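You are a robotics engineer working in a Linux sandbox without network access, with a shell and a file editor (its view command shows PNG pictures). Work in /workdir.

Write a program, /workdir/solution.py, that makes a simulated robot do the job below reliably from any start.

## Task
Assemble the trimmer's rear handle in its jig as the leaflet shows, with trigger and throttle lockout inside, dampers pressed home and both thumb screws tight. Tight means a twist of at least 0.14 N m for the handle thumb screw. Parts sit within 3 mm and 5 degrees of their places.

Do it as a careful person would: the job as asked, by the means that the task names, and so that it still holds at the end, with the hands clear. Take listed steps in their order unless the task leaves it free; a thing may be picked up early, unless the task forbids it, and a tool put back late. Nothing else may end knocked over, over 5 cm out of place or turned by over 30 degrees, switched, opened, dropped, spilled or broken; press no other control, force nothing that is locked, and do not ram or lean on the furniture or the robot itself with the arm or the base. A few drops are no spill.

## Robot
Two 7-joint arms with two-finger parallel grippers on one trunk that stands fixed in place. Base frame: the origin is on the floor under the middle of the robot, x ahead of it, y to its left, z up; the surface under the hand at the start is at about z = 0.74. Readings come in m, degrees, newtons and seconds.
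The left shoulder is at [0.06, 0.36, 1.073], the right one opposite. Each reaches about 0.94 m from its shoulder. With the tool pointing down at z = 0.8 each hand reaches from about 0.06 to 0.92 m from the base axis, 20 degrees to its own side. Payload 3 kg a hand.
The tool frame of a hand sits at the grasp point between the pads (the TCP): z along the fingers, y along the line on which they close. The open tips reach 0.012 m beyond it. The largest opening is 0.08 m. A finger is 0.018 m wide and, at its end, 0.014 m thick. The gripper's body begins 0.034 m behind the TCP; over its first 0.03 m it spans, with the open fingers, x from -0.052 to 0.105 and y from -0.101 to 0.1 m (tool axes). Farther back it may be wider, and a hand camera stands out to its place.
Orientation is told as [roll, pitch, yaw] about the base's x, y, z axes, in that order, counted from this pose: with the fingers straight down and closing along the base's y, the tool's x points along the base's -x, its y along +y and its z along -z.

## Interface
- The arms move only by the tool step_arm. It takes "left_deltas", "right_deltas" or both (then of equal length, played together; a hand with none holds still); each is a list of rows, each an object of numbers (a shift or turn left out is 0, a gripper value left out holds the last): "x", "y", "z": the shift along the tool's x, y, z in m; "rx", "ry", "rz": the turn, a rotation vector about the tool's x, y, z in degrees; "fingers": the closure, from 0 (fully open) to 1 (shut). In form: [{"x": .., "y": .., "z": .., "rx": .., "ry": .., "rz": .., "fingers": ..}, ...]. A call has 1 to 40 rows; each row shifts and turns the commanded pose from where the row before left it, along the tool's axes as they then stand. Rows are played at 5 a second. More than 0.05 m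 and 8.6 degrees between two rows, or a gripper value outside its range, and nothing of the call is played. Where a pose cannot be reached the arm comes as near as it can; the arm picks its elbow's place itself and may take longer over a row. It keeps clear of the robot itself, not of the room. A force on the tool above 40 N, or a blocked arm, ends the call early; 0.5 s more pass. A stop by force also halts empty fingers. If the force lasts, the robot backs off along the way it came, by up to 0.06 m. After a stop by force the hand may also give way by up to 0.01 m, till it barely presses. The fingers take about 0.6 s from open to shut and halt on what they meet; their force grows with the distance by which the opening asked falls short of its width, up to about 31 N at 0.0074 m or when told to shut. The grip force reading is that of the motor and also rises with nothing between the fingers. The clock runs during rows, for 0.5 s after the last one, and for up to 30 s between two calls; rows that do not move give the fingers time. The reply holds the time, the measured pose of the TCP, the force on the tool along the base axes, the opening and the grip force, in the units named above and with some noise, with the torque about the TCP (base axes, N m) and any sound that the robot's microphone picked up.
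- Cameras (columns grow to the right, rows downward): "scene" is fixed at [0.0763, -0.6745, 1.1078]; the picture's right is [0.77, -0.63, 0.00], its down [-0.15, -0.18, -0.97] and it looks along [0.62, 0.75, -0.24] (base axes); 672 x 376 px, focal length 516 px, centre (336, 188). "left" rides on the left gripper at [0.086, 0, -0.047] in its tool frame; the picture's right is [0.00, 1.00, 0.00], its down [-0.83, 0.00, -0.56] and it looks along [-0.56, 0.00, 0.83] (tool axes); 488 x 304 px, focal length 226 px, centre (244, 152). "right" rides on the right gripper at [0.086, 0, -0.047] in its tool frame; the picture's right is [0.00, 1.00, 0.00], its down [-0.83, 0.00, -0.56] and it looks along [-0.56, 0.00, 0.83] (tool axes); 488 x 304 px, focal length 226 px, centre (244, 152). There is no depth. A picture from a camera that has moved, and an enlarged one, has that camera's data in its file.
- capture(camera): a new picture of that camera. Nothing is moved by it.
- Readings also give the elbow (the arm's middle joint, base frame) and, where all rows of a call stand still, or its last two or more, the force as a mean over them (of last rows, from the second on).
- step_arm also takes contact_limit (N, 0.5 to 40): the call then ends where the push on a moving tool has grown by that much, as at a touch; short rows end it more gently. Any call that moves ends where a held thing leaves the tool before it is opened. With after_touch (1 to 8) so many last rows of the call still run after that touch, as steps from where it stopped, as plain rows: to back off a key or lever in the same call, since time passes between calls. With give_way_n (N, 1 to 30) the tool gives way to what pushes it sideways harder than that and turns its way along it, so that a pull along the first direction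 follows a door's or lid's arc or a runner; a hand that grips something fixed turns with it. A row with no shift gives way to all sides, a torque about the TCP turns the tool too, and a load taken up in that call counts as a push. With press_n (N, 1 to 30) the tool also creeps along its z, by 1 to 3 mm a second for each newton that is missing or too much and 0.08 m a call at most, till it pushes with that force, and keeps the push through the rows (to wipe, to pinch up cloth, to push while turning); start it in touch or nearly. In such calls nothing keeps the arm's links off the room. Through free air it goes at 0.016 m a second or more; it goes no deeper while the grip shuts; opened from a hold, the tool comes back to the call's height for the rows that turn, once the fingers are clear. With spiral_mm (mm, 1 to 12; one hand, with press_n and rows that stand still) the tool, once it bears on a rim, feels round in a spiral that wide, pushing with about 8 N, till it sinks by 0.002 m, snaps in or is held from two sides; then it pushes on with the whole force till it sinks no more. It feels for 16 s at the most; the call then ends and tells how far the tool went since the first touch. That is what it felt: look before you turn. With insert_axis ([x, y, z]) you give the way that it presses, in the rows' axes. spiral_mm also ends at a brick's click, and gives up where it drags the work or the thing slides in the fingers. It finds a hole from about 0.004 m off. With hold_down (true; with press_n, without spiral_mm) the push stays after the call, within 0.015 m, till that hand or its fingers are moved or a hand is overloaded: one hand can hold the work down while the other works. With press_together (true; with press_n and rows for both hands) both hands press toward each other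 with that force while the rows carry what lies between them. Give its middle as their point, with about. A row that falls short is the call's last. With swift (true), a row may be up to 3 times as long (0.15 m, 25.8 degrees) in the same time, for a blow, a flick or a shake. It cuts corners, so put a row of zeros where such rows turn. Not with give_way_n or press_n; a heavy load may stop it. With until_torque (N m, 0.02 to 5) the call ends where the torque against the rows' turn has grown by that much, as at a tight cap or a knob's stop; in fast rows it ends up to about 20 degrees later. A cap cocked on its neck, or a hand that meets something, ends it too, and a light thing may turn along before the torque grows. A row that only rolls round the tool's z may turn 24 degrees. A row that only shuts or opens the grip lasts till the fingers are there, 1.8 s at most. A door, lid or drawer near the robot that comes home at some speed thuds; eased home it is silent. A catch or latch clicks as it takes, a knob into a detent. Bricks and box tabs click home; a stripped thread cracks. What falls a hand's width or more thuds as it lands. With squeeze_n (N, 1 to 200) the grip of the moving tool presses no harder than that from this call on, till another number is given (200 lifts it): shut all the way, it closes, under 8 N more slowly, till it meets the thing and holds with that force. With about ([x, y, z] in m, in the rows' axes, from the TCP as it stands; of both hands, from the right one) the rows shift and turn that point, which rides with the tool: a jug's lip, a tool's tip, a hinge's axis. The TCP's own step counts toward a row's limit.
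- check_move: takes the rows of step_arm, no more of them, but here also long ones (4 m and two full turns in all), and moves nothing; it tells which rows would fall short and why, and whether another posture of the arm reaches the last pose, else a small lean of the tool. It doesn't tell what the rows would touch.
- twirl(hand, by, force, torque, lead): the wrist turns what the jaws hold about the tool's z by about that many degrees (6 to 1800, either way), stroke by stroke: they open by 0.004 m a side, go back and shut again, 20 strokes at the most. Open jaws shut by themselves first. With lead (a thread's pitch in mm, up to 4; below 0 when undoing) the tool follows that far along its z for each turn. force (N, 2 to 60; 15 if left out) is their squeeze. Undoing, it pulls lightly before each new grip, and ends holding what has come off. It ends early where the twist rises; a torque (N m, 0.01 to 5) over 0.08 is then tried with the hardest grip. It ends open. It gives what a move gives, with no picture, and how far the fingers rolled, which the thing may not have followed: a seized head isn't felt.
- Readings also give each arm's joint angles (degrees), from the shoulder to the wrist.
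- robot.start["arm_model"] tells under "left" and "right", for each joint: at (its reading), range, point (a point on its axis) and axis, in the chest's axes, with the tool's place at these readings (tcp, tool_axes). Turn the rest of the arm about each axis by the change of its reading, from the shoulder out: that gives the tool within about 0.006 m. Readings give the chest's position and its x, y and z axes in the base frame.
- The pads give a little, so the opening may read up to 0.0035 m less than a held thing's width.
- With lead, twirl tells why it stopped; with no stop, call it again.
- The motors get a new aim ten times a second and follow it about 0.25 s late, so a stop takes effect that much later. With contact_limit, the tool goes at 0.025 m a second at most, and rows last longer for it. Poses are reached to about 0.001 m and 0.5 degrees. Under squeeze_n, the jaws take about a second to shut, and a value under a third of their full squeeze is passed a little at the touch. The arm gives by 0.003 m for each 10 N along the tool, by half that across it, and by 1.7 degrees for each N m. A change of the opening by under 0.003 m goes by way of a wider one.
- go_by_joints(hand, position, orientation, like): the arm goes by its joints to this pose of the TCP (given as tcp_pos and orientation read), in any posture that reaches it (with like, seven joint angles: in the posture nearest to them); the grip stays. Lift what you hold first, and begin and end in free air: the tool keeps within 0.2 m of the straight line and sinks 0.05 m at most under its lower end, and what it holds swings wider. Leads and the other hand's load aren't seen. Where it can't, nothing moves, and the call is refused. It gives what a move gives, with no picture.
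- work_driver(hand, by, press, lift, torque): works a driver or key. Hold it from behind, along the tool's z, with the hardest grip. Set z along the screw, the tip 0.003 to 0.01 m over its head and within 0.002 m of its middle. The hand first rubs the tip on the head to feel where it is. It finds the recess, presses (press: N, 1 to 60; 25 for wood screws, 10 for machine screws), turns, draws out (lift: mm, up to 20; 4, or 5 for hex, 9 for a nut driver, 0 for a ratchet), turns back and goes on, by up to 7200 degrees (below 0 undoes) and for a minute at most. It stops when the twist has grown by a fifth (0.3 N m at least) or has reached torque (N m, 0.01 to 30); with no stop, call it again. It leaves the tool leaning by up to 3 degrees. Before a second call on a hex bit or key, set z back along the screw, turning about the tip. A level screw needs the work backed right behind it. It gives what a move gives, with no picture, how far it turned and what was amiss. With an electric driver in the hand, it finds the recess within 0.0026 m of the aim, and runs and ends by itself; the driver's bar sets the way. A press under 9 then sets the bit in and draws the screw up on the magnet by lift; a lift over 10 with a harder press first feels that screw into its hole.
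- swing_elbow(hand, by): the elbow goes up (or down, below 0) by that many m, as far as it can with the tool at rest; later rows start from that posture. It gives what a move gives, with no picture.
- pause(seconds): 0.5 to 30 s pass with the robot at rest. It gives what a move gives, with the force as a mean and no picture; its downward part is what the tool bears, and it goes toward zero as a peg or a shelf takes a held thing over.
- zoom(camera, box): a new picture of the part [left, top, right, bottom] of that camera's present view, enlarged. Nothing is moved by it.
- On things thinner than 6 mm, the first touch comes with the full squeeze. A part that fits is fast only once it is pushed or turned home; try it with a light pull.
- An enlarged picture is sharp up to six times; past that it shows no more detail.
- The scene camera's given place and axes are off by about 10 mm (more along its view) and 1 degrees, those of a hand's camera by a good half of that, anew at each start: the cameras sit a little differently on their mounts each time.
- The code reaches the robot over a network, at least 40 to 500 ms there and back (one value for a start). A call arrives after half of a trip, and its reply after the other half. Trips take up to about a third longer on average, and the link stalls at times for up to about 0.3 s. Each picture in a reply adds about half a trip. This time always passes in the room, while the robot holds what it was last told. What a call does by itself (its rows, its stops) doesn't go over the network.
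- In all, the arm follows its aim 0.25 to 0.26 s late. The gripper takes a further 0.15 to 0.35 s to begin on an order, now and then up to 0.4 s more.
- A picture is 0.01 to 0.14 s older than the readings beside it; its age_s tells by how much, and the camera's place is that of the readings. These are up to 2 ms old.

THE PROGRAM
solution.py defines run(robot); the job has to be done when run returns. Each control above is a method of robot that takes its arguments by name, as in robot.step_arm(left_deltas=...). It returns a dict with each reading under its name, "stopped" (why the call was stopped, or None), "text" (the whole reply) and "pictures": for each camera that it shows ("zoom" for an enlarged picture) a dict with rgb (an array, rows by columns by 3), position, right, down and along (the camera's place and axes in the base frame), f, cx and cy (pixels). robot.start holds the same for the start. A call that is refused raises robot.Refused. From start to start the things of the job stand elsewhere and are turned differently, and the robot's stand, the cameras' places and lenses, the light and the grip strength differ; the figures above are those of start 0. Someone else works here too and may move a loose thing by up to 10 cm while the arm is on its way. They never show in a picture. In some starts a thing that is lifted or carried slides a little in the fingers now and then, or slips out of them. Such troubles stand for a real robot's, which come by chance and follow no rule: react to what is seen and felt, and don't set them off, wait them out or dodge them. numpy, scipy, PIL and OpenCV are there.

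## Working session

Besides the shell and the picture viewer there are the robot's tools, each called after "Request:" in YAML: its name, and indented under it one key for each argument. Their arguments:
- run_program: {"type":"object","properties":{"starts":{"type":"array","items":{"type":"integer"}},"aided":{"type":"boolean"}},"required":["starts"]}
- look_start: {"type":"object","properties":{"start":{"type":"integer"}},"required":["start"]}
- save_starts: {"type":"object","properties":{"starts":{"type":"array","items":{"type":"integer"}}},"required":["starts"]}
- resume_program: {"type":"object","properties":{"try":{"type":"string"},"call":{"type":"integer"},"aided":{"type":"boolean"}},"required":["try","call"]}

Start 0 reads:
time_s: 0.0
left_tcp_pos: [0.5656, 0.2594, 1.0769]
left_orientation: [0.0, 0.0, 0.0]
left_ft_force: [0.2, -0.4, 0.1]
left_ft_torque: [-0.03, 0.02, -0.05]
left_opening: 0.08
left_grasp_force: 0.1
left_joint angles: [6.1, -5.7, 5.0, 124.3, 0.6, 61.4, 10.8]
left_elbow: [0.1085, 0.3453, 1.3947]
right_tcp_pos: [0.6433, -0.2657, 1.0004]
right_orientation: [0.0, 0.0, 0.0]
right_ft_force: [-0.9, 0.1, 0.1]
right_ft_torque: [0.02, 0.02, -0.03]
right_opening: 0.0797
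right_grasp_force: 0.1
right_joint angles: [4.9, 11.5, 4.5, 114.5, -1.1, 54.0, 10.0]
right_elbow: [0.2023, -0.3411, 1.369]
chest position: [0.0001, 0.0, 1.0732]
chest axes: [[1.0, -0.0004, 0.0], [0.0004, 1.0, 0.0], [0.0, 0.0, 1.0]]
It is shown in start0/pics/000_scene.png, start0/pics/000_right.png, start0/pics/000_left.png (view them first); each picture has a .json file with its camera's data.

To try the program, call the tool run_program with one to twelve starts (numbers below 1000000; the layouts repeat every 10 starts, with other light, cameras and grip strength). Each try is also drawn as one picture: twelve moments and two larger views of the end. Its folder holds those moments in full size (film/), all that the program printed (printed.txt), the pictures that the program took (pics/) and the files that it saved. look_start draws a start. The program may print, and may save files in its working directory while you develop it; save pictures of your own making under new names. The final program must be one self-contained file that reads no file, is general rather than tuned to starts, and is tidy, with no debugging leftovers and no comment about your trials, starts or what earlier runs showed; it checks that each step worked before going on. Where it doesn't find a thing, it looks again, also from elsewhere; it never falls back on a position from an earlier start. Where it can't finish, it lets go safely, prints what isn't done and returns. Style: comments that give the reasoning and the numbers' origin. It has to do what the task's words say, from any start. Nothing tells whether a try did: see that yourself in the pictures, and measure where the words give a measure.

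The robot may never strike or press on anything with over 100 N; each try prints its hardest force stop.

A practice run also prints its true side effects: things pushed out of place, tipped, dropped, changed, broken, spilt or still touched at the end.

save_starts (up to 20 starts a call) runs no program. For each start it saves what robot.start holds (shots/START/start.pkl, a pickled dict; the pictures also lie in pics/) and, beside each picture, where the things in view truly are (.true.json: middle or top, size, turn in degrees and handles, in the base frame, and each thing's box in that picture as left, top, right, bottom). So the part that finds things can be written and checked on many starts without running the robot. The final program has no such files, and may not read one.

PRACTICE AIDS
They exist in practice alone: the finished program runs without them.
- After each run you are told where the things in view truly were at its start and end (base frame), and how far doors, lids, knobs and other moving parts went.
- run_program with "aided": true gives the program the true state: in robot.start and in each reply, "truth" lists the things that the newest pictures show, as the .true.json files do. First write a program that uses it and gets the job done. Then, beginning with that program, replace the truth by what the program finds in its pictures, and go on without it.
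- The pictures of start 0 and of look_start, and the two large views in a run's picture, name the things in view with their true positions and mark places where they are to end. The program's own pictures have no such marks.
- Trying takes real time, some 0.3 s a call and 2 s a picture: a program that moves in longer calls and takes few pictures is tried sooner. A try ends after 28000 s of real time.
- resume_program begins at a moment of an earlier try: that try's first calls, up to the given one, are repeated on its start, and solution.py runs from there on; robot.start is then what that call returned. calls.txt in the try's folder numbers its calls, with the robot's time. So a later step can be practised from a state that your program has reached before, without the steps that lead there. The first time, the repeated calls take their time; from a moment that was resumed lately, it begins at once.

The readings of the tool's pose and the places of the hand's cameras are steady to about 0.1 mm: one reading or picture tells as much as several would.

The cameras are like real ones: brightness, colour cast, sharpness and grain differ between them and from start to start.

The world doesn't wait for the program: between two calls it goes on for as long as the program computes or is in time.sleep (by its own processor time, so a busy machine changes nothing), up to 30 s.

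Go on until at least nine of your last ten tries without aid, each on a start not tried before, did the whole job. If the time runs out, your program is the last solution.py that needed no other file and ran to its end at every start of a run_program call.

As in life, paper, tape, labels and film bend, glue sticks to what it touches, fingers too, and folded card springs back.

```bash
cd /workdir; ls -laR . | head -50; cat start0/pics/*.json; nproc; free -g; python3 -V
```

```text
.:
total 16
drwxr-xr-x  4 agent agent 4096 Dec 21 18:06 .
drwxr-xr-x 22 root  root  4096 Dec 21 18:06 ..
drwxr-xr-x  2 agent agent 4096 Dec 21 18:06 pics
drwxr-xr-x  3 agent agent 4096 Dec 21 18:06 start0

./pics:
total 8
drwxr-xr-x 2 agent agent 4096 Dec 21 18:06 .
drwxr-xr-x 4 agent agent 4096 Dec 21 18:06 ..

./start0:
total 12
drwxr-xr-x 3 agent agent 4096 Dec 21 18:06 .
drwxr-xr-x 4 agent agent 4096 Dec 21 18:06 ..
drwxr-xr-x 2 agent agent 4096 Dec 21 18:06 pics

./start0/pics:
total 808
drwxr-xr-x 2 agent agent   4096 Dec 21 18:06 .
drwxr-xr-x 3 agent agent   4096 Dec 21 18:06 ..
-rw-r--r-- 1 agent agent    195 Jan  1  1970 000_left.json
-rw-r--r-- 1 agent agent 201713 Jan  1  1970 000_left.png
-rw-r--r-- 1 agent agent    195 Jan  1  1970 000_right.json
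-rw-r--r-- 1 agent agent 210962 Jan  1  1970 000_right.png
-rw-r--r-- 1 agent agent    199 Jan  1  1970 000_scene.json
-rw-r--r-- 1 agent agent 388008 Jan  1  1970 000_scene.png
{"position": [0.4799, 0.2594, 1.1242], "right": [0.0007, 1.0, -0.0001], "down": [0.8265, -0.0007, 0.563], "along": [0.563, -0.0004, -0.8265], "f": 226.3, "cx": 244.0, "cy": 152.0, "age_s": 0.024}{"position": [0.5586, -0.2667, 1.0494], "right": [0.0005, 1.0, -0.0], "down": [0.8263, -0.0003, 0.5632], "along": [0.5632, -0.0003, -0.8264], "f": 226.3, "cx": 244.0, "cy": 152.0, "age_s": 0.043}{"position": [0.0763, -0.6745, 1.1078], "right": [0.7738, -0.6334, 0.0], "down": [-0.1513, -0.1848, -0.9711], "along": [0.6151, 0.7514, -0.2389], "f": 516.5, "cx": 336.0, "cy": 188.0, "age_s": 0.088}2
               total        used        free      shared  buff/cache   available
Mem:               3           0           3           0           0           3
Swap:              0           0           0
Python 3.13.15
```

View /workdir/start0/pics/000_scene.png

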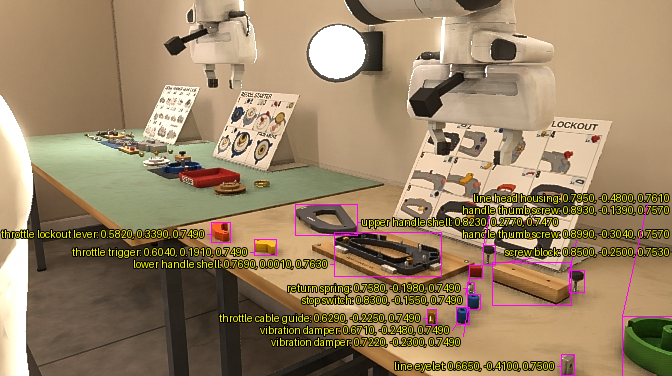

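View /workdir/start0/pics/000_right.png

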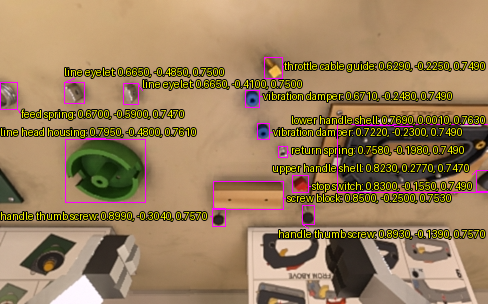

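View /workdir/start0/pics/000_left.png

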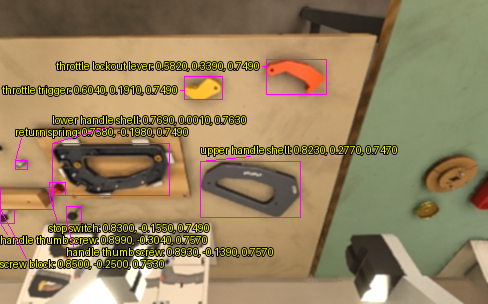

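Request:
save_starts:
  starts: [0,1,2,3,4,5,6,7,8,9,10,11,12,13,14,15,16,17,18,19]

```text
shots/0: start.pkl, pics/000_scene.true.json, pics/000_right.true.json, pics/000_left.true.json
shots/1: start.pkl, pics/000_scene.true.json, pics/000_right.true.json, pics/000_left.true.json
shots/2: start.pkl, pics/000_scene.true.json, pics/000_right.true.json, pics/000_left.true.json
shots/3: start.pkl, pics/000_scene.true.json, pics/000_right.true.json, pics/000_left.true.json
shots/4: start.pkl, pics/000_scene.true.json, pics/000_right.true.json, pics/000_left.true.json
shots/5: start.pkl, pics/000_scene.true.json, pics/000_right.true.json, pics/000_left.true.json
shots/6: start.pkl, pics/000_scene.true.json, pics/000_right.true.json, pics/000_left.true.json
shots/7: start.pkl, pics/000_scene.true.json, pics/000_right.true.json, pics/000_left.true.json
shots/8: start.pkl, pics/000_scene.true.json, pics/000_right.true.json, pics/000_left.true.json
shots/9: start.pkl, pics/000_scene.true.json, pics/000_right.true.json, pics/000_left.true.json
shots/10: start.pkl, pics/000_scene.true.json, pics/000_right.true.json, pics/000_left.true.json
shots/11: start.pkl, pics/000_scene.true.json, pics/000_right.true.json, pics/000_left.true.json
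shots/12: start.pkl, pics/000_scene.true.json, pics/000_right.true.json, pics/000_left.true.json
shots/13: start.pkl, pics/000_scene.true.json, pics/000_right.true.json, pics/000_left.true.json
shots/14: start.pkl, pics/000_scene.true.json, pics/000_right.true.json, pics/000_left.true.json
shots/15: start.pkl, pics/000_scene.true.json, pics/000_right.true.json, pics/000_left.true.json
shots/16: start.pkl, pics/000_scene.true.json, pics/000_right.true.json, pics/000_left.true.json
shots/17: start.pkl, pics/000_scene.true.json, pics/000_right.true.json, pics/000_left.true.json
shots/18: start.pkl, pics/000_scene.true.json, pics/000_right.true.json, pics/000_left.true.json
shots/19: start.pkl, pics/000_scene.true.json, pics/000_right.true.json, pics/000_left.true.json
```

Request:
look_start:
  start: 1

```text
time_s: 0.0
left_tcp_pos: [0.5123, 0.25, 1.0113]
left_orientation: [0.0, 0.0, 0.0]
left_ft_force: [0.0, 0.0, 0.2]
left_ft_torque: [0.01, 0.0, 0.02]
left_opening: 0.08
left_grasp_force: 0.0
left_joint angles: [8.4, -9.7, 5.3, 139.1, 1.1, 50.6, 12.8]
left_elbow: [0.0873, 0.3493, 1.3974]
right_tcp_pos: [0.6214, -0.2427, 1.0062]
right_orientation: [0.0, 0.0, 0.0]
right_ft_force: [0.9, 0.7, -0.2]
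right_ft_torque: [-0.01, -0.03, 0.01]
right_opening: 0.08
right_grasp_force: 0.2
right_joint angles: [7.2, 8.4, 4.7, 117.9, -0.8, 53.8, 12.4]
right_elbow: [0.1851, -0.3372, 1.3739]
chest position: [-0.0, -0.0, 1.073]
chest axes: [[1.0, -0.0004, 0.0], [0.0004, 1.0, 0.0], [0.0, 0.0, 1.0]]
pictures: runs/002_start1/pics/000_scene.png, runs/002_start1/pics/000_right.png, runs/002_start1/pics/000_left.png
```

```bash
cd /workdir; ls -R shots/0 runs; cat shots/0/pics/*.true.json; python3 -c "
import pickle
d=pickle.load(open('shots/0/start.pkl','rb'))
for k,v in d.items():
    if k=='pictures':
        for c,p in v.items(): print(c,{a:(b if a!='rgb' else b.shape) for a,b in p.items()})
    else: print(k,v)
"
```

```text
runs:
002_start1

runs/002_start1:
pics

runs/002_start1/pics:
000_left.json
000_left.png
000_right.json
000_right.png
000_scene.json
000_scene.png

shots/0:
pics
start.pkl

shots/0/pics:
000_left.json
000_left.png
000_left.true.json
000_right.json
000_right.png
000_right.true.json
000_scene.json
000_scene.png
000_scene.true.json
{"time_s": 0.0, "things": [{"name": "upper handle shell", "centre": [0.823, 0.277, 0.747], "size": [0.213, 0.123, 0.014], "yaw": 61.0, "tilt": 0, "foot_top_z": [0.74, 0.754], "box": [200, 161, 300, 217]}, {"name": "throttle trigger", "centre": [0.604, 0.191, 0.749], "size": [0.039, 0.052, 0.019], "yaw": 40.0, "tilt": 0, "foot_top_z": [0.74, 0.759], "box": [184, 76, 222, 99]}, {"name": "throttle lockout lever", "centre": [0.582, 0.339, 0.749], "size": [0.082, 0.055, 0.019], "yaw": 49.0, "tilt": 0, "foot_top_z": [0.74, 0.759], "box": [266, 59, 326, 94]}, {"name": "return spring", "centre": [0.758, -0.198, 0.749], "size": [0.011, 0.011, 0.018], "yaw": 31.0, "tilt": 0, "foot_top_z": [0.74, 0.758], "box": [15, 160, 27, 169]}, {"name": "stop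 switch", "centre": [0.83, -0.155, 0.749], "size": [0.02, 0.022, 0.018], "yaw": -46.0, "tilt": 0, "foot_top_z": [0.74, 0.758], "box": [49, 182, 65, 195]}, {"name": "throttle cable guide", "centre": [0.629, -0.225, 0.749], "size": [0.024, 0.012, 0.018], "yaw": -140.0, "tilt": 0, "foot_top_z": [0.74, 0.758]}, {"name": "vibration damper", "centre": [0.671, -0.248, 0.749], "size": [0.018, 0.018, 0.019], "yaw": 23.0, "tilt": 0, "foot_top_z": [0.74, 0.759]}, {"name": "vibration damper", "centre": [0.722, -0.23, 0.749], "size": [0.018, 0.018, 0.019], "yaw": 90.0, "tilt": 0, "foot_top_z": [0.74, 0.759]}, {"name": "handle thumb screw", "centre": [0.899, -0.304, 0.757], "size": [0.022, 0.022, 0.034], "yaw": -135.0, "tilt": 0, "foot_top_z": [0.74, 0.774], "box": [0, 209, 14, 223]}, {"name": "handle thumb screw", "centre": [0.893, -0.139, 0.757], "size": [0.022, 0.022, 0.034], "yaw": 56.0, "tilt": 0, "foot_top_z": [0.74, 0.774], "box": [66, 206, 81, 221]}, {"name": "line eyelet", "centre": [0.665, -0.41, 0.75], "size": [0.008, 0.022, 0.02], "yaw": -90.0, "tilt": 0, "foot_top_z": [0.74, 0.76]}, {"name": "screw block", "centre": [0.85, -0.25, 0.753], "size": [0.12, 0.044, 0.026], "yaw": -90.0, "tilt": 0, "foot_top_z": [0.74, 0.766], "box": [0, 187, 53, 209]}, {"name": "line eyelet", "centre": [0.665, -0.485, 0.75], "size": [0.008, 0.022, 0.02], "yaw": -84.0, "tilt": 0, "foot_top_z": [0.74, 0.76]}, {"name": "line head housing", "centre": [0.795, -0.48, 0.761], "size": [0.108, 0.108, 0.042], "yaw": -80.0, "tilt": 0, "foot_top_z": [0.74, 0.782]}, {"name": "lower handle shell", "centre": [0.769, 0.001, 0.763], "size": [0.213, 0.123, 0.022], "yaw": -90.0, "tilt": 0, "foot_top_z": [0.752, 0.774], "box": [52, 143, 169, 195]}, {"name": "feed spring", "centre": [0.67, -0.59, 0.747], "size": [0.035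, 0.035, 0.014], "yaw": -90.0, "tilt": 0, "foot_top_z": [0.74, 0.754]}]}{"time_s": 0.0, "things": [{"name": "upper handle shell", "centre": [0.823, 0.277, 0.747], "size": [0.213, 0.123, 0.014], "yaw": 61.0, "tilt": 0, "foot_top_z": [0.74, 0.754], "box": [476, 170, 488, 191]}, {"name": "throttle trigger", "centre": [0.604, 0.191, 0.749], "size": [0.039, 0.052, 0.019], "yaw": 40.0, "tilt": 0, "foot_top_z": [0.74, 0.759]}, {"name": "throttle lockout lever", "centre": [0.582, 0.339, 0.749], "size": [0.082, 0.055, 0.019], "yaw": 49.0, "tilt": 0, "foot_top_z": [0.74, 0.759]}, {"name": "return spring", "centre": [0.758, -0.198, 0.749], "size": [0.011, 0.011, 0.018], "yaw": 31.0, "tilt": 0, "foot_top_z": [0.74, 0.758], "box": [278, 146, 287, 157]}, {"name": "stop switch", "centre": [0.83, -0.155, 0.749], "size": [0.02, 0.022, 0.018], "yaw": -46.0, "tilt": 0, "foot_top_z": [0.74, 0.758], "box": [292, 175, 308, 192]}, {"name": "throttle cable guide", "centre": [0.629, -0.225, 0.749], "size": [0.024, 0.012, 0.018], "yaw": -140.0, "tilt": 0, "foot_top_z": [0.74, 0.758], "box": [264, 57, 282, 78]}, {"name": "vibration damper", "centre": [0.671, -0.248, 0.749], "size": [0.018, 0.018, 0.019], "yaw": 23.0, "tilt": 0, "foot_top_z": [0.74, 0.759], "box": [245, 90, 259, 107]}, {"name": "vibration damper", "centre": [0.722, -0.23, 0.749], "size": [0.018, 0.018, 0.019], "yaw": 90.0, "tilt": 0, "foot_top_z": [0.74, 0.759], "box": [257, 123, 269, 139]}, {"name": "handle thumb screw", "centre": [0.899, -0.304, 0.757], "size": [0.022, 0.022, 0.034], "yaw": -135.0, "tilt": 0, "foot_top_z": [0.74, 0.774], "box": [212, 208, 225, 226]}, {"name": "handle thumb screw", "centre": [0.893, -0.139, 0.757], "size": [0.022, 0.022, 0.034], "yaw": 56.0, "tilt": 0, "foot_top_z": [0.74, 0.774], "box": [302, 205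, 314, 224]}, {"name": "line eyelet", "centre": [0.665, -0.41, 0.75], "size": [0.008, 0.022, 0.02], "yaw": -90.0, "tilt": 0, "foot_top_z": [0.74, 0.76], "box": [123, 83, 138, 104]}, {"name": "screw block", "centre": [0.85, -0.25, 0.753], "size": [0.12, 0.044, 0.026], "yaw": -90.0, "tilt": 0, "foot_top_z": [0.74, 0.766], "box": [213, 181, 283, 209]}, {"name": "line eyelet", "centre": [0.665, -0.485, 0.75], "size": [0.008, 0.022, 0.02], "yaw": -84.0, "tilt": 0, "foot_top_z": [0.74, 0.76], "box": [64, 82, 84, 103]}, {"name": "line head housing", "centre": [0.795, -0.48, 0.761], "size": [0.108, 0.108, 0.042], "yaw": -80.0, "tilt": 0, "foot_top_z": [0.74, 0.782], "box": [65, 139, 145, 202]}, {"name": "lower handle shell", "centre": [0.769, 0.001, 0.763], "size": [0.213, 0.123, 0.022], "yaw": -90.0, "tilt": 0, "foot_top_z": [0.752, 0.774], "box": [337, 124, 488, 192]}, {"name": "feed spring", "centre": [0.67, -0.59, 0.747], "size": [0.035, 0.035, 0.014], "yaw": -90.0, "tilt": 0, "foot_top_z": [0.74, 0.754], "box": [0, 82, 17, 109]}]}{"time_s": 0.0, "things": [{"name": "upper handle shell", "centre": [0.823, 0.277, 0.747], "size": [0.213, 0.123, 0.014], "yaw": 61.0, "tilt": 0, "foot_top_z": [0.74, 0.754], "box": [295, 204, 357, 235]}, {"name": "throttle trigger", "centre": [0.604, 0.191, 0.749], "size": [0.039, 0.052, 0.019], "yaw": 40.0, "tilt": 0, "foot_top_z": [0.74, 0.759], "box": [254, 239, 276, 255]}, {"name": "throttle lockout lever", "centre": [0.582, 0.339, 0.749], "size": [0.082, 0.055, 0.019], "yaw": 49.0, "tilt": 0, "foot_top_z": [0.74, 0.759], "box": [211, 222, 230, 242]}, {"name": "return spring", "centre": [0.758, -0.198, 0.749], "size": [0.011, 0.011, 0.018], "yaw": 31.0, "tilt": 0, "foot_top_z": [0.74, 0.758], "box": [467, 282, 474, 294]}, {"name": "stop switch",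 "centre": [0.83, -0.155, 0.749], "size": [0.02, 0.022, 0.018], "yaw": -46.0, "tilt": 0, "foot_top_z": [0.74, 0.758], "box": [469, 265, 482, 278]}, {"name": "throttle cable guide", "centre": [0.629, -0.225, 0.749], "size": [0.024, 0.012, 0.018], "yaw": -140.0, "tilt": 0, "foot_top_z": [0.74, 0.758], "box": [427, 309, 436, 324]}, {"name": "vibration damper", "centre": [0.671, -0.248, 0.749], "size": [0.018, 0.018, 0.019], "yaw": 23.0, "tilt": 0, "foot_top_z": [0.74, 0.759], "box": [456, 307, 469, 324]}, {"name": "vibration damper", "centre": [0.722, -0.23, 0.749], "size": [0.018, 0.018, 0.019], "yaw": 90.0, "tilt": 0, "foot_top_z": [0.74, 0.759], "box": [467, 294, 480, 309]}, {"name": "handle thumb screw", "centre": [0.899, -0.304, 0.757], "size": [0.022, 0.022, 0.034], "yaw": -135.0, "tilt": 0, "foot_top_z": [0.74, 0.774], "box": [569, 270, 584, 292]}, {"name": "handle thumb screw", "centre": [0.893, -0.139, 0.757], "size": [0.022, 0.022, 0.034], "yaw": 56.0, "tilt": 0, "foot_top_z": [0.74, 0.774], "box": [483, 245, 495, 264]}, {"name": "line eyelet", "centre": [0.665, -0.41, 0.75], "size": [0.008, 0.022, 0.02], "yaw": -90.0, "tilt": 0, "foot_top_z": [0.74, 0.76], "box": [561, 354, 574, 375]}, {"name": "screw block", "centre": [0.85, -0.25, 0.753], "size": [0.12, 0.044, 0.026], "yaw": -90.0, "tilt": 0, "foot_top_z": [0.74, 0.766], "box": [492, 262, 571, 305]}, {"name": "line eyelet", "centre": [0.665, -0.485, 0.75], "size": [0.008, 0.022, 0.02], "yaw": -84.0, "tilt": 0, "foot_top_z": [0.74, 0.76]}, {"name": "line head housing", "centre": [0.795, -0.48, 0.761], "size": [0.108, 0.108, 0.042], "yaw": -80.0, "tilt": 0, "foot_top_z": [0.74, 0.782], "box": [622, 316, 672, 376]}, {"name": "lower handle shell", "centre": [0.769, 0.001, 0.763], "size": [0.213, 0.123, 0.022], "yaw":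 -90.0, "tilt": 0, "foot_top_z": [0.752, 0.774], "box": [334, 232, 441, 276]}, {"name": "feed spring", "centre": [0.67, -0.59, 0.747], "size": [0.035, 0.035, 0.014], "yaw": -90.0, "tilt": 0, "foot_top_z": [0.74, 0.754]}]}stopped None
text time_s: 0.0
left_tcp_pos: [0.5656, 0.2594, 1.0769]
left_orientation: [0.0, 0.0, 0.0]
left_ft_force: [0.2, -0.4, 0.1]
left_ft_torque: [-0.03, 0.02, -0.05]
left_opening: 0.08
left_grasp_force: 0.1
left_joint angles: [6.1, -5.7, 5.0, 124.3, 0.6, 61.4, 10.8]
left_elbow: [0.1085, 0.3453, 1.3947]
right_tcp_pos: [0.6433, -0.2657, 1.0004]
right_orientation: [0.0, 0.0, 0.0]
right_ft_force: [-0.9, 0.1, 0.1]
right_ft_torque: [0.02, 0.02, -0.03]
right_opening: 0.0797
right_grasp_force: 0.1
right_joint angles: [4.9, 11.5, 4.5, 114.5, -1.1, 54.0, 10.0]
right_elbow: [0.2023, -0.3411, 1.369]
chest position: [0.0001, 0.0, 1.0732]
chest axes: [[1.0, -0.0004, 0.0], [0.0004, 1.0, 0.0], [0.0, 0.0, 1.0]]
time_s 0.0
left_tcp_pos [0.5656, 0.2594, 1.0769]
left_orientation [0.0, 0.0, 0.0]
left_ft_force [0.2, -0.4, 0.1]
left_ft_torque [-0.03, 0.02, -0.05]
left_opening 0.08
left_grasp_force 0.1
left_joint angles [6.1, -5.7, 5.0, 124.3, 0.6, 61.4, 10.8]
left_elbow [0.1085, 0.3453, 1.3947]
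right_tcp_pos [0.6433, -0.2657, 1.0004]
right_orientation [0.0, 0.0, 0.0]
right_ft_force [-0.9, 0.1, 0.1]
right_ft_torque [0.02, 0.02, -0.03]
right_opening 0.0797
right_grasp_force 0.1
right_joint angles [4.9, 11.5, 4.5, 114.5, -1.1, 54.0, 10.0]
right_elbow [0.2023, -0.3411, 1.369]
chest position [0.0001, 0.0, 1.0732]
chest axes [[1.0, -0.0004, 0.0], [0.0004, 1.0, 0.0], [0.0, 0.0, 1.0]]
scene {'position': array([ 0.0763, -0.6745,  1.1078]), 'right': array([ 0.7738, -0.6334,  0.    ]), 'down': array([-0.1513, -0.1848, -0.9711]), 'along': array([ 0.6151,  0.7514, -0.2389]), 'f': 516.5, 'cx': 336.0, 'cy': 188.0, 'age_s': 0.088, 'rgb': (376, 672, 3)}
right {'position': array([ 0.5586, -0.2667,  1.0494]), 'right': array([ 5.e-04,  1.e+00, -0.e+00]), 'down': array([ 8.263e-01, -3.000e-04,  5.632e-01]), 'along': array([ 5.632e-01, -3.000e-04, -8.264e-01]), 'f': 226.3, 'cx': 244.0, 'cy': 152.0, 'age_s': 0.043, 'rgb': (304, 488, 3)}
left {'position': array([0.4799, 0.2594, 1.1242]), 'right': array([ 7.e-04,  1.e+00, -1.e-04]), 'down': array([ 8.265e-01, -7.000e-04,  5.630e-01]), 'along': array([ 5.630e-01, -4.000e-04, -8.265e-01]), 'f': 226.3, 'cx': 244.0, 'cy': 152.0, 'age_s': 0.024, 'rgb': (304, 488, 3)}
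arm_model {'left': {'at': [6.08, -5.71, 5.01, 124.32, 0.57, 61.37, 10.77], 'range': [[-164.0, 164.0], [-99.0, 99.0], [-164.0, 164.0], [6.0, 174.0], [-164.0, 164.0], [-33.0, 179.0], [-209.0, 119.0]], 'point': [[0.06, 0.36, 0.0], [0.06, 0.36, 0.0], [0.0287, 0.3633, 0.3144], [0.1093, 0.3475, 0.3226], [0.479, 0.2762, 0.211], [0.479, 0.2762, 0.211], [0.5655, 0.2597, 0.104]], 'axis': [[0.0, 0.0, -1.0], [0.106, 0.9944, 0.0], [0.099, -0.0105, -0.995], [0.1919, 0.9814, 0.0087], [-0.8622, 0.1643, 0.4792], [0.1872, 0.9823, 0.0], [0.0, 0.0001, 1.0]], 'slides': [False, False, False, False, False, False, False], 'tcp': [0.5655, 0.2597, 0.004], 'tool_axes': [[-1.0, 0.0004, 0.0], [0.0004, 1.0, -0.0001], [0.0, -0.0001, -1.0]]}, 'right': {'at': [4.92, 11.51, 4.48, 114.5, -1.1, 54.02, 9.98], 'range': [[-164.0, 164.0], [-99.0, 99.0], [-164.0, 164.0], [6.0, 174.0], [-164.0, 164.0], [-33.0, 179.0], [-209.0, 119.0]], 'point': [[0.06, -0.36, 0.0], [0.06, -0.36, 0.0], [0.1228, -0.3546, 0.3096], [0.2026, -0.3413, 0.2932], [0.5567, -0.2807, 0.1344], [0.5567, -0.2807, 0.1344], [0.6433, -0.2655, 0.0274]], 'axis': [[0.0, 0.0, 1.0], [-0.0858, 0.9963, 0.0], [0.1988, 0.0171, 0.9799], [-0.1617, 0.9867, 0.0156], [0.7971, 0.1399, -0.5874], [-0.1729, 0.9849, 0.0], [0.0001, 0.0001, -1.0]], 'slides': [False, False, False, False, False, False, False], 'tcp': [0.6434, -0.2655, -0.0726], 'tool_axes': [[-1.0, 0.0004, -0.0001], [0.0004, 1.0, 0.0001], [0.0001, 0.0001, -1.0]]}}
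```

View /workdir/runs/002_start1/pics/000_scene.png

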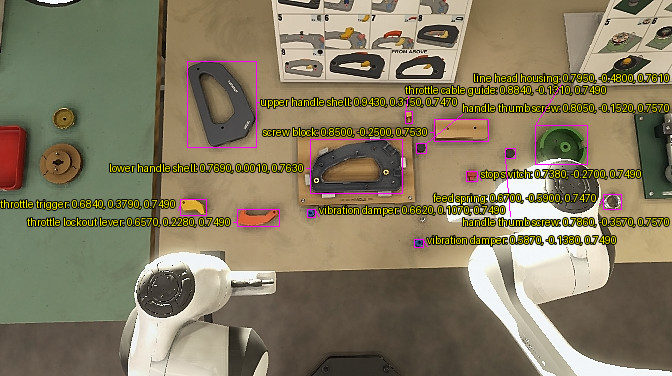

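```bash
cd /workdir; cat > tab.py <<'E'
import json,pickle,glob,numpy as np
for s in range(20):
    d=pickle.load(open(f'shots/{s}/start.pkl','rb'))
    p=d['pictures']
    print('== start',s,'scene',p['scene']['position'],p['scene']['along'],p['scene']['f'],p['scene']['rgb'].shape, 'L',d['left_tcp_pos'],d['left_orientation'],p['left']['f'],'R',d['right_tcp_pos'],p['right']['f'], d['chest position'])
    t=json.load(open(f'shots/{s}/pics/000_scene.true.json'))
    if s<12:
      for th in t['things']:
        if th['name'] in('line eyelet','feed spring'): continue
        print('   ',th['name'].ljust(26),th['centre'],th['size'],th['yaw'],th['tilt'])
E
python3 tab.py
python3 - <<'E'
from PIL import Image
import pickle
W=Image.new('RGB',(672*3,376*4))
for s in range(12):
    d=pickle.load(open(f'/workdir/shots/{s}/start.pkl','rb'))
    W.paste(Image.fromarray(d['pictures']['scene']['rgb']),((s%3)*672,(s//3)*376))
W.save('/workdir/pics/scenes.png')
E
```

```text
== start 0 scene [ 0.0763 -0.6745  1.1078] [ 0.6151  0.7514 -0.2389] 516.5 (376, 672, 3) L [0.5656, 0.2594, 1.0769] [0.0, 0.0, 0.0] 226.3 R [0.6433, -0.2657, 1.0004] 226.3 [0.0001, 0.0, 1.0732]
    upper handle shell         [0.823, 0.277, 0.747] [0.213, 0.123, 0.014] 61.0 0
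    throttle trigger           [0.604, 0.191, 0.749] [0.039, 0.052, 0.019] 40.0 0
    throttle lockout lever     [0.582, 0.339, 0.749] [0.082, 0.055, 0.019] 49.0 0
    return spring              [0.758, -0.198, 0.749] [0.011, 0.011, 0.018] 31.0 0
    stop switch                [0.83, -0.155, 0.749] [0.02, 0.022, 0.018] -46.0 0
    throttle cable guide       [0.629, -0.225, 0.749] [0.024, 0.012, 0.018] -140.0 0
    vibration damper           [0.671, -0.248, 0.749] [0.018, 0.018, 0.019] 23.0 0
    vibration damper           [0.722, -0.23, 0.749] [0.018, 0.018, 0.019] 90.0 0
    handle thumb screw         [0.899, -0.304, 0.757] [0.022, 0.022, 0.034] -135.0 0
    handle thumb screw         [0.893, -0.139, 0.757] [0.022, 0.022, 0.034] 56.0 0
    screw block                [0.85, -0.25, 0.753] [0.12, 0.044, 0.026] -90.0 0
    line head housing          [0.795, -0.48, 0.761] [0.108, 0.108, 0.042] -80.0 0
    lower handle shell         [0.769, 0.001, 0.763] [0.213, 0.123, 0.022] -90.0 0
== start 1 scene [0.5211 0.042  1.8758] [ 0.1719 -0.0031 -0.9851] 496.4 (376, 672, 3) L [0.5123, 0.25, 1.0113] [0.0, 0.0, 0.0] 226.3 R [0.6214, -0.2427, 1.0062] 226.3 [-0.0, -0.0, 1.073]
    upper handle shell         [0.943, 0.315, 0.747] [0.213, 0.123, 0.014] -163.0 0
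    throttle trigger           [0.684, 0.379, 0.749] [0.039, 0.052, 0.019] 6.0 0
    throttle lockout lever     [0.657, 0.228, 0.749] [0.082, 0.055, 0.019] 73.0 0
    return spring              [0.641, -0.15, 0.749] [0.011, 0.011, 0.018] 121.0 0
    stop switch                [0.738, -0.27, 0.749] [0.02, 0.022, 0.018] 87.0 0
    throttle cable guide       [0.884, -0.131, 0.749] [0.024, 0.012, 0.018] -173.0 0
    vibration damper           [0.662, 0.107, 0.749] [0.018, 0.018, 0.019] -43.0 0
    vibration damper           [0.587, -0.138, 0.749] [0.018, 0.018, 0.019] -5.0 0
    handle thumb screw         [0.805, -0.152, 0.757] [0.022, 0.022, 0.034] 81.0 0
    handle thumb screw         [0.786, -0.357, 0.757] [0.022, 0.022, 0.034] -124.0 0
    screw block                [0.85, -0.25, 0.753] [0.12, 0.044, 0.026] -90.0 0
    lower handle shell         [0.769, 0.001, 0.763] [0.213, 0.123, 0.022] -90.0 0
    line head housing          [0.795, -0.48, 0.761] [0.108, 0.108, 0.042] -80.0 0
== start 2 scene [ 0.4485 -0.2138  1.7358] [ 0.2345  0.161  -0.9587] 405.1 (376, 672, 3) L [0.6371, 0.1371, 1.0116] [0.0, 0.0, 0.0] 226.3 R [0.5709, -0.3666, 1.0606] 226.3 [0.0002, -0.0, 1.0731]
    upper handle shell         [0.886, 0.07, 0.747] [0.213, 0.123, 0.014] -78.0 0
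    throttle trigger           [0.727, 0.025, 0.749] [0.039, 0.052, 0.019] 168.0 0
    throttle lockout lever     [0.681, 0.173, 0.749] [0.082, 0.055, 0.019] 131.0 0
    return spring              [0.621, -0.096, 0.749] [0.011, 0.011, 0.018] 80.0 0
    stop switch                [0.716, -0.394, 0.749] [0.02, 0.022, 0.018] -2.0 0
    throttle cable guide       [0.643, -0.286, 0.749] [0.024, 0.012, 0.018] -61.0 0
    vibration damper           [0.614, -0.239, 0.749] [0.018, 0.018, 0.019] 57.0 0
    vibration damper           [0.763, -0.367, 0.749] [0.018, 0.018, 0.019] -168.0 0
    handle thumb screw         [0.695, -0.138, 0.757] [0.022, 0.022, 0.034] 35.0 0
    handle thumb screw         [0.939, -0.282, 0.757] [0.022, 0.022, 0.034] 42.0 0
    lower handle shell         [0.819, -0.199, 0.763] [0.213, 0.123, 0.022] -90.0 0
== start 3 scene [ 0.6957 -0.8787  1.3874] [-0.0034  0.7896 -0.6136] 398.2 (376, 672, 3) L [0.5126, 0.1138, 1.0323] [0.0, 0.0, 0.0] 226.3 R [0.4715, -0.3298, 1.0799] 226.3 [0.0001, 0.0, 1.073]
    upper handle shell         [0.785, 0.109, 0.747] [0.213, 0.123, 0.014] -106.0 0
    throttle trigger           [0.625, -0.098, 0.749] [0.039, 0.052, 0.019] 156.0 0
    throttle lockout lever     [0.653, 0.219, 0.749] [0.082, 0.055, 0.019] -90.0 0
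    return spring              [0.884, -0.136, 0.749] [0.011, 0.011, 0.018] -112.0 0
    stop switch                [0.728, -0.46, 0.749] [0.02, 0.022, 0.018] 9.0 0
    throttle cable guide       [0.622, -0.317, 0.749] [0.024, 0.012, 0.018] -13.0 0
    vibration damper           [0.762, -0.306, 0.749] [0.018, 0.018, 0.019] -1.0 0
    vibration damper           [0.612, -0.487, 0.749] [0.018, 0.018, 0.019] -50.0 0
    handle thumb screw         [0.693, -0.296, 0.757] [0.022, 0.022, 0.034] -166.0 0
    handle thumb screw         [0.778, -0.356, 0.757] [0.022, 0.022, 0.034] 104.0 0
== start 4 scene [ 0.666  -0.7997  1.4874] [ 0.0088  0.7344 -0.6787] 398.6 (376, 672, 3) L [0.5427, 0.1154, 1.0134] [0.0, 0.0, 0.0] 226.3 R [0.5416, -0.3382, 1.036] 226.3 [-0.0001, 0.0001, 1.0729]
    upper handle shell         [0.839, 0.283, 0.747] [0.213, 0.123, 0.014] -169.0 0
    throttle trigger           [0.653, 0.174, 0.749] [0.039, 0.052, 0.019] -119.0 0
    throttle lockout lever     [0.796, 0.141, 0.749] [0.082, 0.055, 0.019] -27.0 0
    return spring              [0.723, 0.144, 0.749] [0.011, 0.011, 0.018] -117.0 0
    stop switch                [0.698, -0.256, 0.749] [0.02, 0.022, 0.018] 88.0 0
    throttle cable guide       [0.654, -0.164, 0.749] [0.024, 0.012, 0.018] 50.0 0
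    vibration damper           [0.66, -0.385, 0.749] [0.018, 0.018, 0.019] -53.0 0
    vibration damper           [0.619, -0.381, 0.749] [0.018, 0.018, 0.019] -60.0 0
    handle thumb screw         [0.788, -0.25, 0.757] [0.022, 0.022, 0.034] 168.0 0
    handle thumb screw         [0.799, -0.434, 0.757] [0.022, 0.022, 0.034] -45.0 0
    lower handle shell         [0.769, -0.049, 0.763] [0.213, 0.123, 0.022] -90.0 0
    screw block                [0.85, -0.3, 0.753] [0.12, 0.044, 0.026] -90.0 0
    line head housing          [0.795, -0.53, 0.761] [0.108, 0.108, 0.042] -80.0 0
== start 5 scene [0.2065 0.6964 1.3826] [ 0.5425 -0.6581 -0.5221] 516.5 (376, 672, 3) L [0.4984, 0.1634, 1.0861] [0.0, 0.0, 0.0] 226.3 R [0.5747, -0.2993, 1.0803] 226.3 [0.0001, 0.0, 1.0728]
    upper handle shell         [0.768, 0.311, 0.747] [0.213, 0.123, 0.014] -72.0 0
    throttle trigger           [0.596, 0.16, 0.749] [0.039, 0.052, 0.019] 31.0 0
    throttle lockout lever     [0.623, 0.264, 0.749] [0.082, 0.055, 0.019] 103.0 0
    return spring              [0.884, 0.062, 0.749] [0.011, 0.011, 0.018] 138.0 0
    stop switch                [0.756, -0.295, 0.749] [0.02, 0.022, 0.018] 113.0 0
    throttle cable guide       [0.634, -0.336, 0.749] [0.024, 0.012, 0.018] -173.0 0
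    vibration damper           [0.915, -0.289, 0.749] [0.018, 0.018, 0.019] 17.0 0
    vibration damper           [0.791, -0.194, 0.749] [0.018, 0.018, 0.019] 148.0 0
    handle thumb screw         [0.696, -0.273, 0.757] [0.022, 0.022, 0.034] 46.0 0
    handle thumb screw         [0.758, -0.145, 0.757] [0.022, 0.022, 0.034] 47.0 0
    screw block                [0.85, -0.25, 0.753] [0.12, 0.044, 0.026] -90.0 0
    line head housing          [0.795, -0.48, 0.761] [0.108, 0.108, 0.042] -80.0 0
== start 6 scene [ 0.5803 -0.9256  1.4703] [ 0.0724  0.7567 -0.6498] 415.0 (376, 672, 3) L [0.4823, 0.0539, 1.0061] [0.0, 0.0, 0.0] 226.3 R [0.498, -0.4357, 0.9962] 226.3 [0.0002, -0.0, 1.0731]
    upper handle shell         [0.873, 0.179, 0.747] [0.213, 0.123, 0.014] -89.0 0
    throttle trigger           [0.67, 0.058, 0.749] [0.039, 0.052, 0.019] 178.0 0
    throttle lockout lever     [0.669, 0.195, 0.749] [0.082, 0.055, 0.019] 164.0 0
    return spring              [0.773, -0.385, 0.749] [0.011, 0.011, 0.018] -124.0 0
    stop switch                [0.585, -0.512, 0.749] [0.02, 0.022, 0.018] 105.0 0
    throttle cable guide       [0.609, -0.079, 0.749] [0.024, 0.012, 0.018] -29.0 0
    vibration damper           [0.711, -0.4, 0.749] [0.018, 0.018, 0.019] 109.0 0
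    vibration damper           [0.627, -0.266, 0.749] [0.018, 0.018, 0.019] 169.0 0
    handle thumb screw         [0.792, -0.306, 0.757] [0.022, 0.022, 0.034] -16.0 0
    handle thumb screw         [0.639, -0.191, 0.757] [0.022, 0.022, 0.034] -108.0 0
    screw block                [0.85, -0.4, 0.753] [0.12, 0.044, 0.026] -90.0 0
    lower handle shell         [0.769, -0.149, 0.763] [0.213, 0.123, 0.022] -90.0 0
    line head housing          [0.795, -0.63, 0.761] [0.108, 0.108, 0.042] -80.0 0
== start 7 scene [0.4819 0.483  1.6235] [ 0.2507 -0.6382 -0.7279] 479.9 (376, 672, 3) L [0.4068, 0.0554, 1.0681] [0.0, 0.0, 0.0] 226.3 R [0.538, -0.3635, 1.0946] 226.3 [0.0, 0.0, 1.073]
    upper handle shell         [0.888, 0.109, 0.747] [0.213, 0.123, 0.014] -110.0 0
    throttle trigger           [0.641, -0.01, 0.749] [0.039, 0.052, 0.019] 13.0 0
    throttle lockout lever     [0.734, 0.067, 0.749] [0.082, 0.055, 0.019] -114.0 0
    stop switch                [0.594, -0.318, 0.749] [0.02, 0.022, 0.018] -180.0 0
    throttle cable guide       [0.604, -0.43, 0.749] [0.024, 0.012, 0.018] 66.0 0
    vibration damper           [0.661, -0.544, 0.749] [0.018, 0.018, 0.019] -75.0 0
    vibration damper           [0.628, -0.183, 0.749] [0.018, 0.018, 0.019] -154.0 0
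    handle thumb screw         [0.796, -0.37, 0.757] [0.022, 0.022, 0.034] -125.0 0
    handle thumb screw         [0.675, -0.445, 0.757] [0.022, 0.022, 0.034] 97.0 0
    lower handle shell         [0.769, -0.199, 0.763] [0.213, 0.123, 0.022] -90.0 0
== start 8 scene [ 0.4771 -0.8351  1.4628] [ 0.3029  0.7252 -0.6183] 463.0 (376, 672, 3) L [0.5448, 0.114, 1.0638] [0.0, 0.0, 0.0] 226.3 R [0.5699, -0.3418, 1.0248] 226.3 [-0.0, 0.0001, 1.0731]
    upper handle shell         [0.886, 0.216, 0.747] [0.213, 0.123, 0.014] 162.0 0
    throttle trigger           [0.621, -0.034, 0.749] [0.039, 0.052, 0.019] 49.0 0
    throttle lockout lever     [0.643, 0.22, 0.749] [0.082, 0.055, 0.019] 9.0 0
    return spring              [0.888, 0.084, 0.749] [0.011, 0.011, 0.018] -93.0 0
    stop switch                [0.807, -0.447, 0.749] [0.02, 0.022, 0.018] -161.0 0
    throttle cable guide       [0.681, -0.25, 0.749] [0.024, 0.012, 0.018] 154.0 0
    vibration damper           [0.771, -0.298, 0.749] [0.018, 0.018, 0.019] 70.0 0
    vibration damper           [0.608, -0.204, 0.749] [0.018, 0.018, 0.019] 8.0 0
    handle thumb screw         [0.597, -0.306, 0.757] [0.022, 0.022, 0.034] 25.0 0
    handle thumb screw         [0.57, -0.152, 0.757] [0.022, 0.022, 0.034] -26.0 0
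    screw block                [0.85, -0.35, 0.753] [0.12, 0.044, 0.026] -90.0 0
    lower handle shell         [0.769, -0.099, 0.763] [0.213, 0.123, 0.022] -90.0 0
    line head housing          [0.795, -0.58, 0.761] [0.108, 0.108, 0.042] -80.0 0
== start 9 scene [ 0.6615 -0.7113  1.4724] [ 0.1022  0.6969 -0.7098] 425.0 (376, 672, 3) L [0.5719, 0.0974, 1.0658] [0.0, 0.0, 0.0] 226.3 R [0.4884, -0.3729, 1.0004] 226.3 [0.0, -0.0001, 1.0732]
    upper handle shell         [0.823, 0.169, 0.747] [0.213, 0.123, 0.014] -92.0 0
    throttle trigger           [0.653, 0.227, 0.749] [0.039, 0.052, 0.019] -167.0 0
    throttle lockout lever     [0.595, -0.01, 0.749] [0.082, 0.055, 0.019] -55.0 0
    return spring              [0.687, 0.097, 0.749] [0.011, 0.011, 0.018] -144.0 0
    stop switch                [0.664, -0.277, 0.749] [0.02, 0.022, 0.018] -21.0 0
    throttle cable guide       [0.569, -0.281, 0.749] [0.024, 0.012, 0.018] 86.0 0
    vibration damper           [0.642, -0.13, 0.749] [0.018, 0.018, 0.019] 103.0 0
    vibration damper           [0.641, -0.36, 0.749] [0.018, 0.018, 0.019] 160.0 0
    handle thumb screw         [0.703, -0.352, 0.757] [0.022, 0.022, 0.034] -94.0 0
    handle thumb screw         [0.669, -0.183, 0.757] [0.022, 0.022, 0.034] -113.0 0
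    lower handle shell         [0.769, -0.099, 0.763] [0.213, 0.123, 0.022] -90.0 0
    screw block                [0.85, -0.35, 0.753] [0.12, 0.044, 0.026] -90.0 0
    line head housing          [0.795, -0.58, 0.761] [0.108, 0.108, 0.042] -80.0 0
== start 10 scene [ 0.4156 -0.8414  1.1406] [ 0.2884  0.9024 -0.3201] 516.5 (376, 672, 3) L [0.5705, 0.1746, 1.0041] [0.0, 0.0, 0.0] 226.3 R [0.5769, -0.3273, 1.015] 226.3 [0.0001, -0.0, 1.0728]
    upper handle shell         [0.823, 0.277, 0.747] [0.213, 0.123, 0.014] 61.0 0
    throttle trigger           [0.604, 0.191, 0.749] [0.039, 0.052, 0.019] 40.0 0
    throttle lockout lever     [0.582, 0.339, 0.749] [0.082, 0.055, 0.019] 49.0 0
    return spring              [0.758, -0.198, 0.749] [0.011, 0.011, 0.018] 31.0 0
    stop switch                [0.83, -0.155, 0.749] [0.02, 0.022, 0.018] -46.0 0
    throttle cable guide       [0.629, -0.225, 0.749] [0.024, 0.012, 0.018] -140.0 0
    vibration damper           [0.671, -0.248, 0.749] [0.018, 0.018, 0.019] 23.0 0
    vibration damper           [0.722, -0.23, 0.749] [0.018, 0.018, 0.019] 90.0 0
    handle thumb screw         [0.899, -0.304, 0.757] [0.022, 0.022, 0.034] -135.0 0
    handle thumb screw         [0.893, -0.139, 0.757] [0.022, 0.022, 0.034] 56.0 0
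    lower handle shell         [0.769, 0.001, 0.763] [0.213, 0.123, 0.022] -90.0 0
    line head housing          [0.795, -0.48, 0.761] [0.108, 0.108, 0.042] -80.0 0
    screw block                [0.85, -0.25, 0.753] [0.12, 0.044, 0.026] -90.0 0
== start 11 scene [ 0.105  -0.958   1.5621] [ 0.4383  0.7376 -0.5136] 516.5 (376, 672, 3) L [0.5595, 0.2085, 1.0446] [0.0, 0.0, 0.0] 226.3 R [0.512, -0.2098, 0.9863] 226.3 [-0.0, -0.0002, 1.0732]
    upper handle shell         [0.943, 0.315, 0.747] [0.213, 0.123, 0.014] -163.0 0
    throttle trigger           [0.684, 0.379, 0.749] [0.039, 0.052, 0.019] 6.0 0
    throttle lockout lever     [0.657, 0.228, 0.749] [0.082, 0.055, 0.019] 73.0 0
    return spring              [0.641, -0.15, 0.749] [0.011, 0.011, 0.018] 121.0 0
    stop switch                [0.738, -0.27, 0.749] [0.02, 0.022, 0.018] 87.0 0
    throttle cable guide       [0.884, -0.131, 0.749] [0.024, 0.012, 0.018] -173.0 0
    vibration damper           [0.662, 0.107, 0.749] [0.018, 0.018, 0.019] -43.0 0
    vibration damper           [0.587, -0.138, 0.749] [0.018, 0.018, 0.019] -5.0 0
    handle thumb screw         [0.805, -0.152, 0.757] [0.022, 0.022, 0.034] 81.0 0
    handle thumb screw         [0.786, -0.357, 0.757] [0.022, 0.022, 0.034] -124.0 0
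    lower handle shell         [0.769, 0.001, 0.763] [0.213, 0.123, 0.022] -90.0 0
    screw block                [0.85, -0.25, 0.753] [0.12, 0.044, 0.026] -90.0 0
== start 12 scene [ 0.5863 -0.0154  1.7728] [ 0.1679 -0.1678 -0.9714] 439.0 (376, 672, 3) L [0.6067, 0.1797, 1.0121] [0.0, 0.0, 0.0] 226.3 R [0.5572, -0.3686, 1.0863] 226.3 [-0.0002, -0.0, 1.073]
== start 13 scene [ 0.5591 -0.8743  1.3729] [ 0.193   0.761  -0.6193] 410.7 (376, 672, 3) L [0.6715, 0.1689, 1.0262] [0.0, 0.0, 0.0] 226.3 R [0.4527, -0.287, 1.0597] 226.3 [-0.0, 0.0001, 1.0728]
== start 14 scene [ 0.4635 -0.7864  1.453 ] [ 0.2912  0.7183 -0.6318] 426.7 (376, 672, 3) L [0.623, 0.2119, 1.0564] [0.0, 0.0, 0.0] 226.3 R [0.4825, -0.2467, 1.0164] 226.3 [0.0003, 0.0, 1.073]
== start 15 scene [ 0.4213 -0.4462  1.6586] [ 0.2789  0.4607 -0.8426] 404.4 (376, 672, 3) L [0.533, 0.1287, 1.0778] [0.0, 0.0, 0.0] 226.3 R [0.5334, -0.2265, 1.0466] 226.3 [0.0001, -0.0001, 1.073]
== start 16 scene [ 0.4287 -0.8537  1.5223] [ 0.2901  0.6599 -0.6931] 399.0 (376, 672, 3) L [0.668, 0.1398, 1.0027] [0.0, 0.0, 0.0] 226.3 R [0.4458, -0.3007, 1.0372] 226.3 [0.0001, -0.0001, 1.073]
== start 17 scene [ 0.5879 -0.9979  1.4104] [ 0.092   0.7976 -0.5962] 445.4 (376, 672, 3) L [0.4798, 0.0704, 1.0199] [0.0, 0.0, 0.0] 226.3 R [0.429, -0.2863, 1.0552] 226.3 [-0.0001, 0.0002, 1.0729]
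== start 18 scene [0.4216 0.6845 1.4316] [ 0.3563 -0.7006 -0.6182] 516.5 (376, 672, 3) L [0.638, 0.1879, 1.0681] [0.0, 0.0, 0.0] 226.3 R [0.4744, -0.2775, 1.0313] 226.3 [-0.0001, 0.0001, 1.0729]
== start 19 scene [ 0.6368 -0.6484  1.5387] [ 0.0618  0.6315 -0.7729] 421.3 (376, 672, 3) L [0.5217, 0.1057, 1.0179] [0.0, 0.0, 0.0] 226.3 R [0.4898, -0.3039, 1.0357] 226.3 [-0.0, -0.0001, 1.0731]
```

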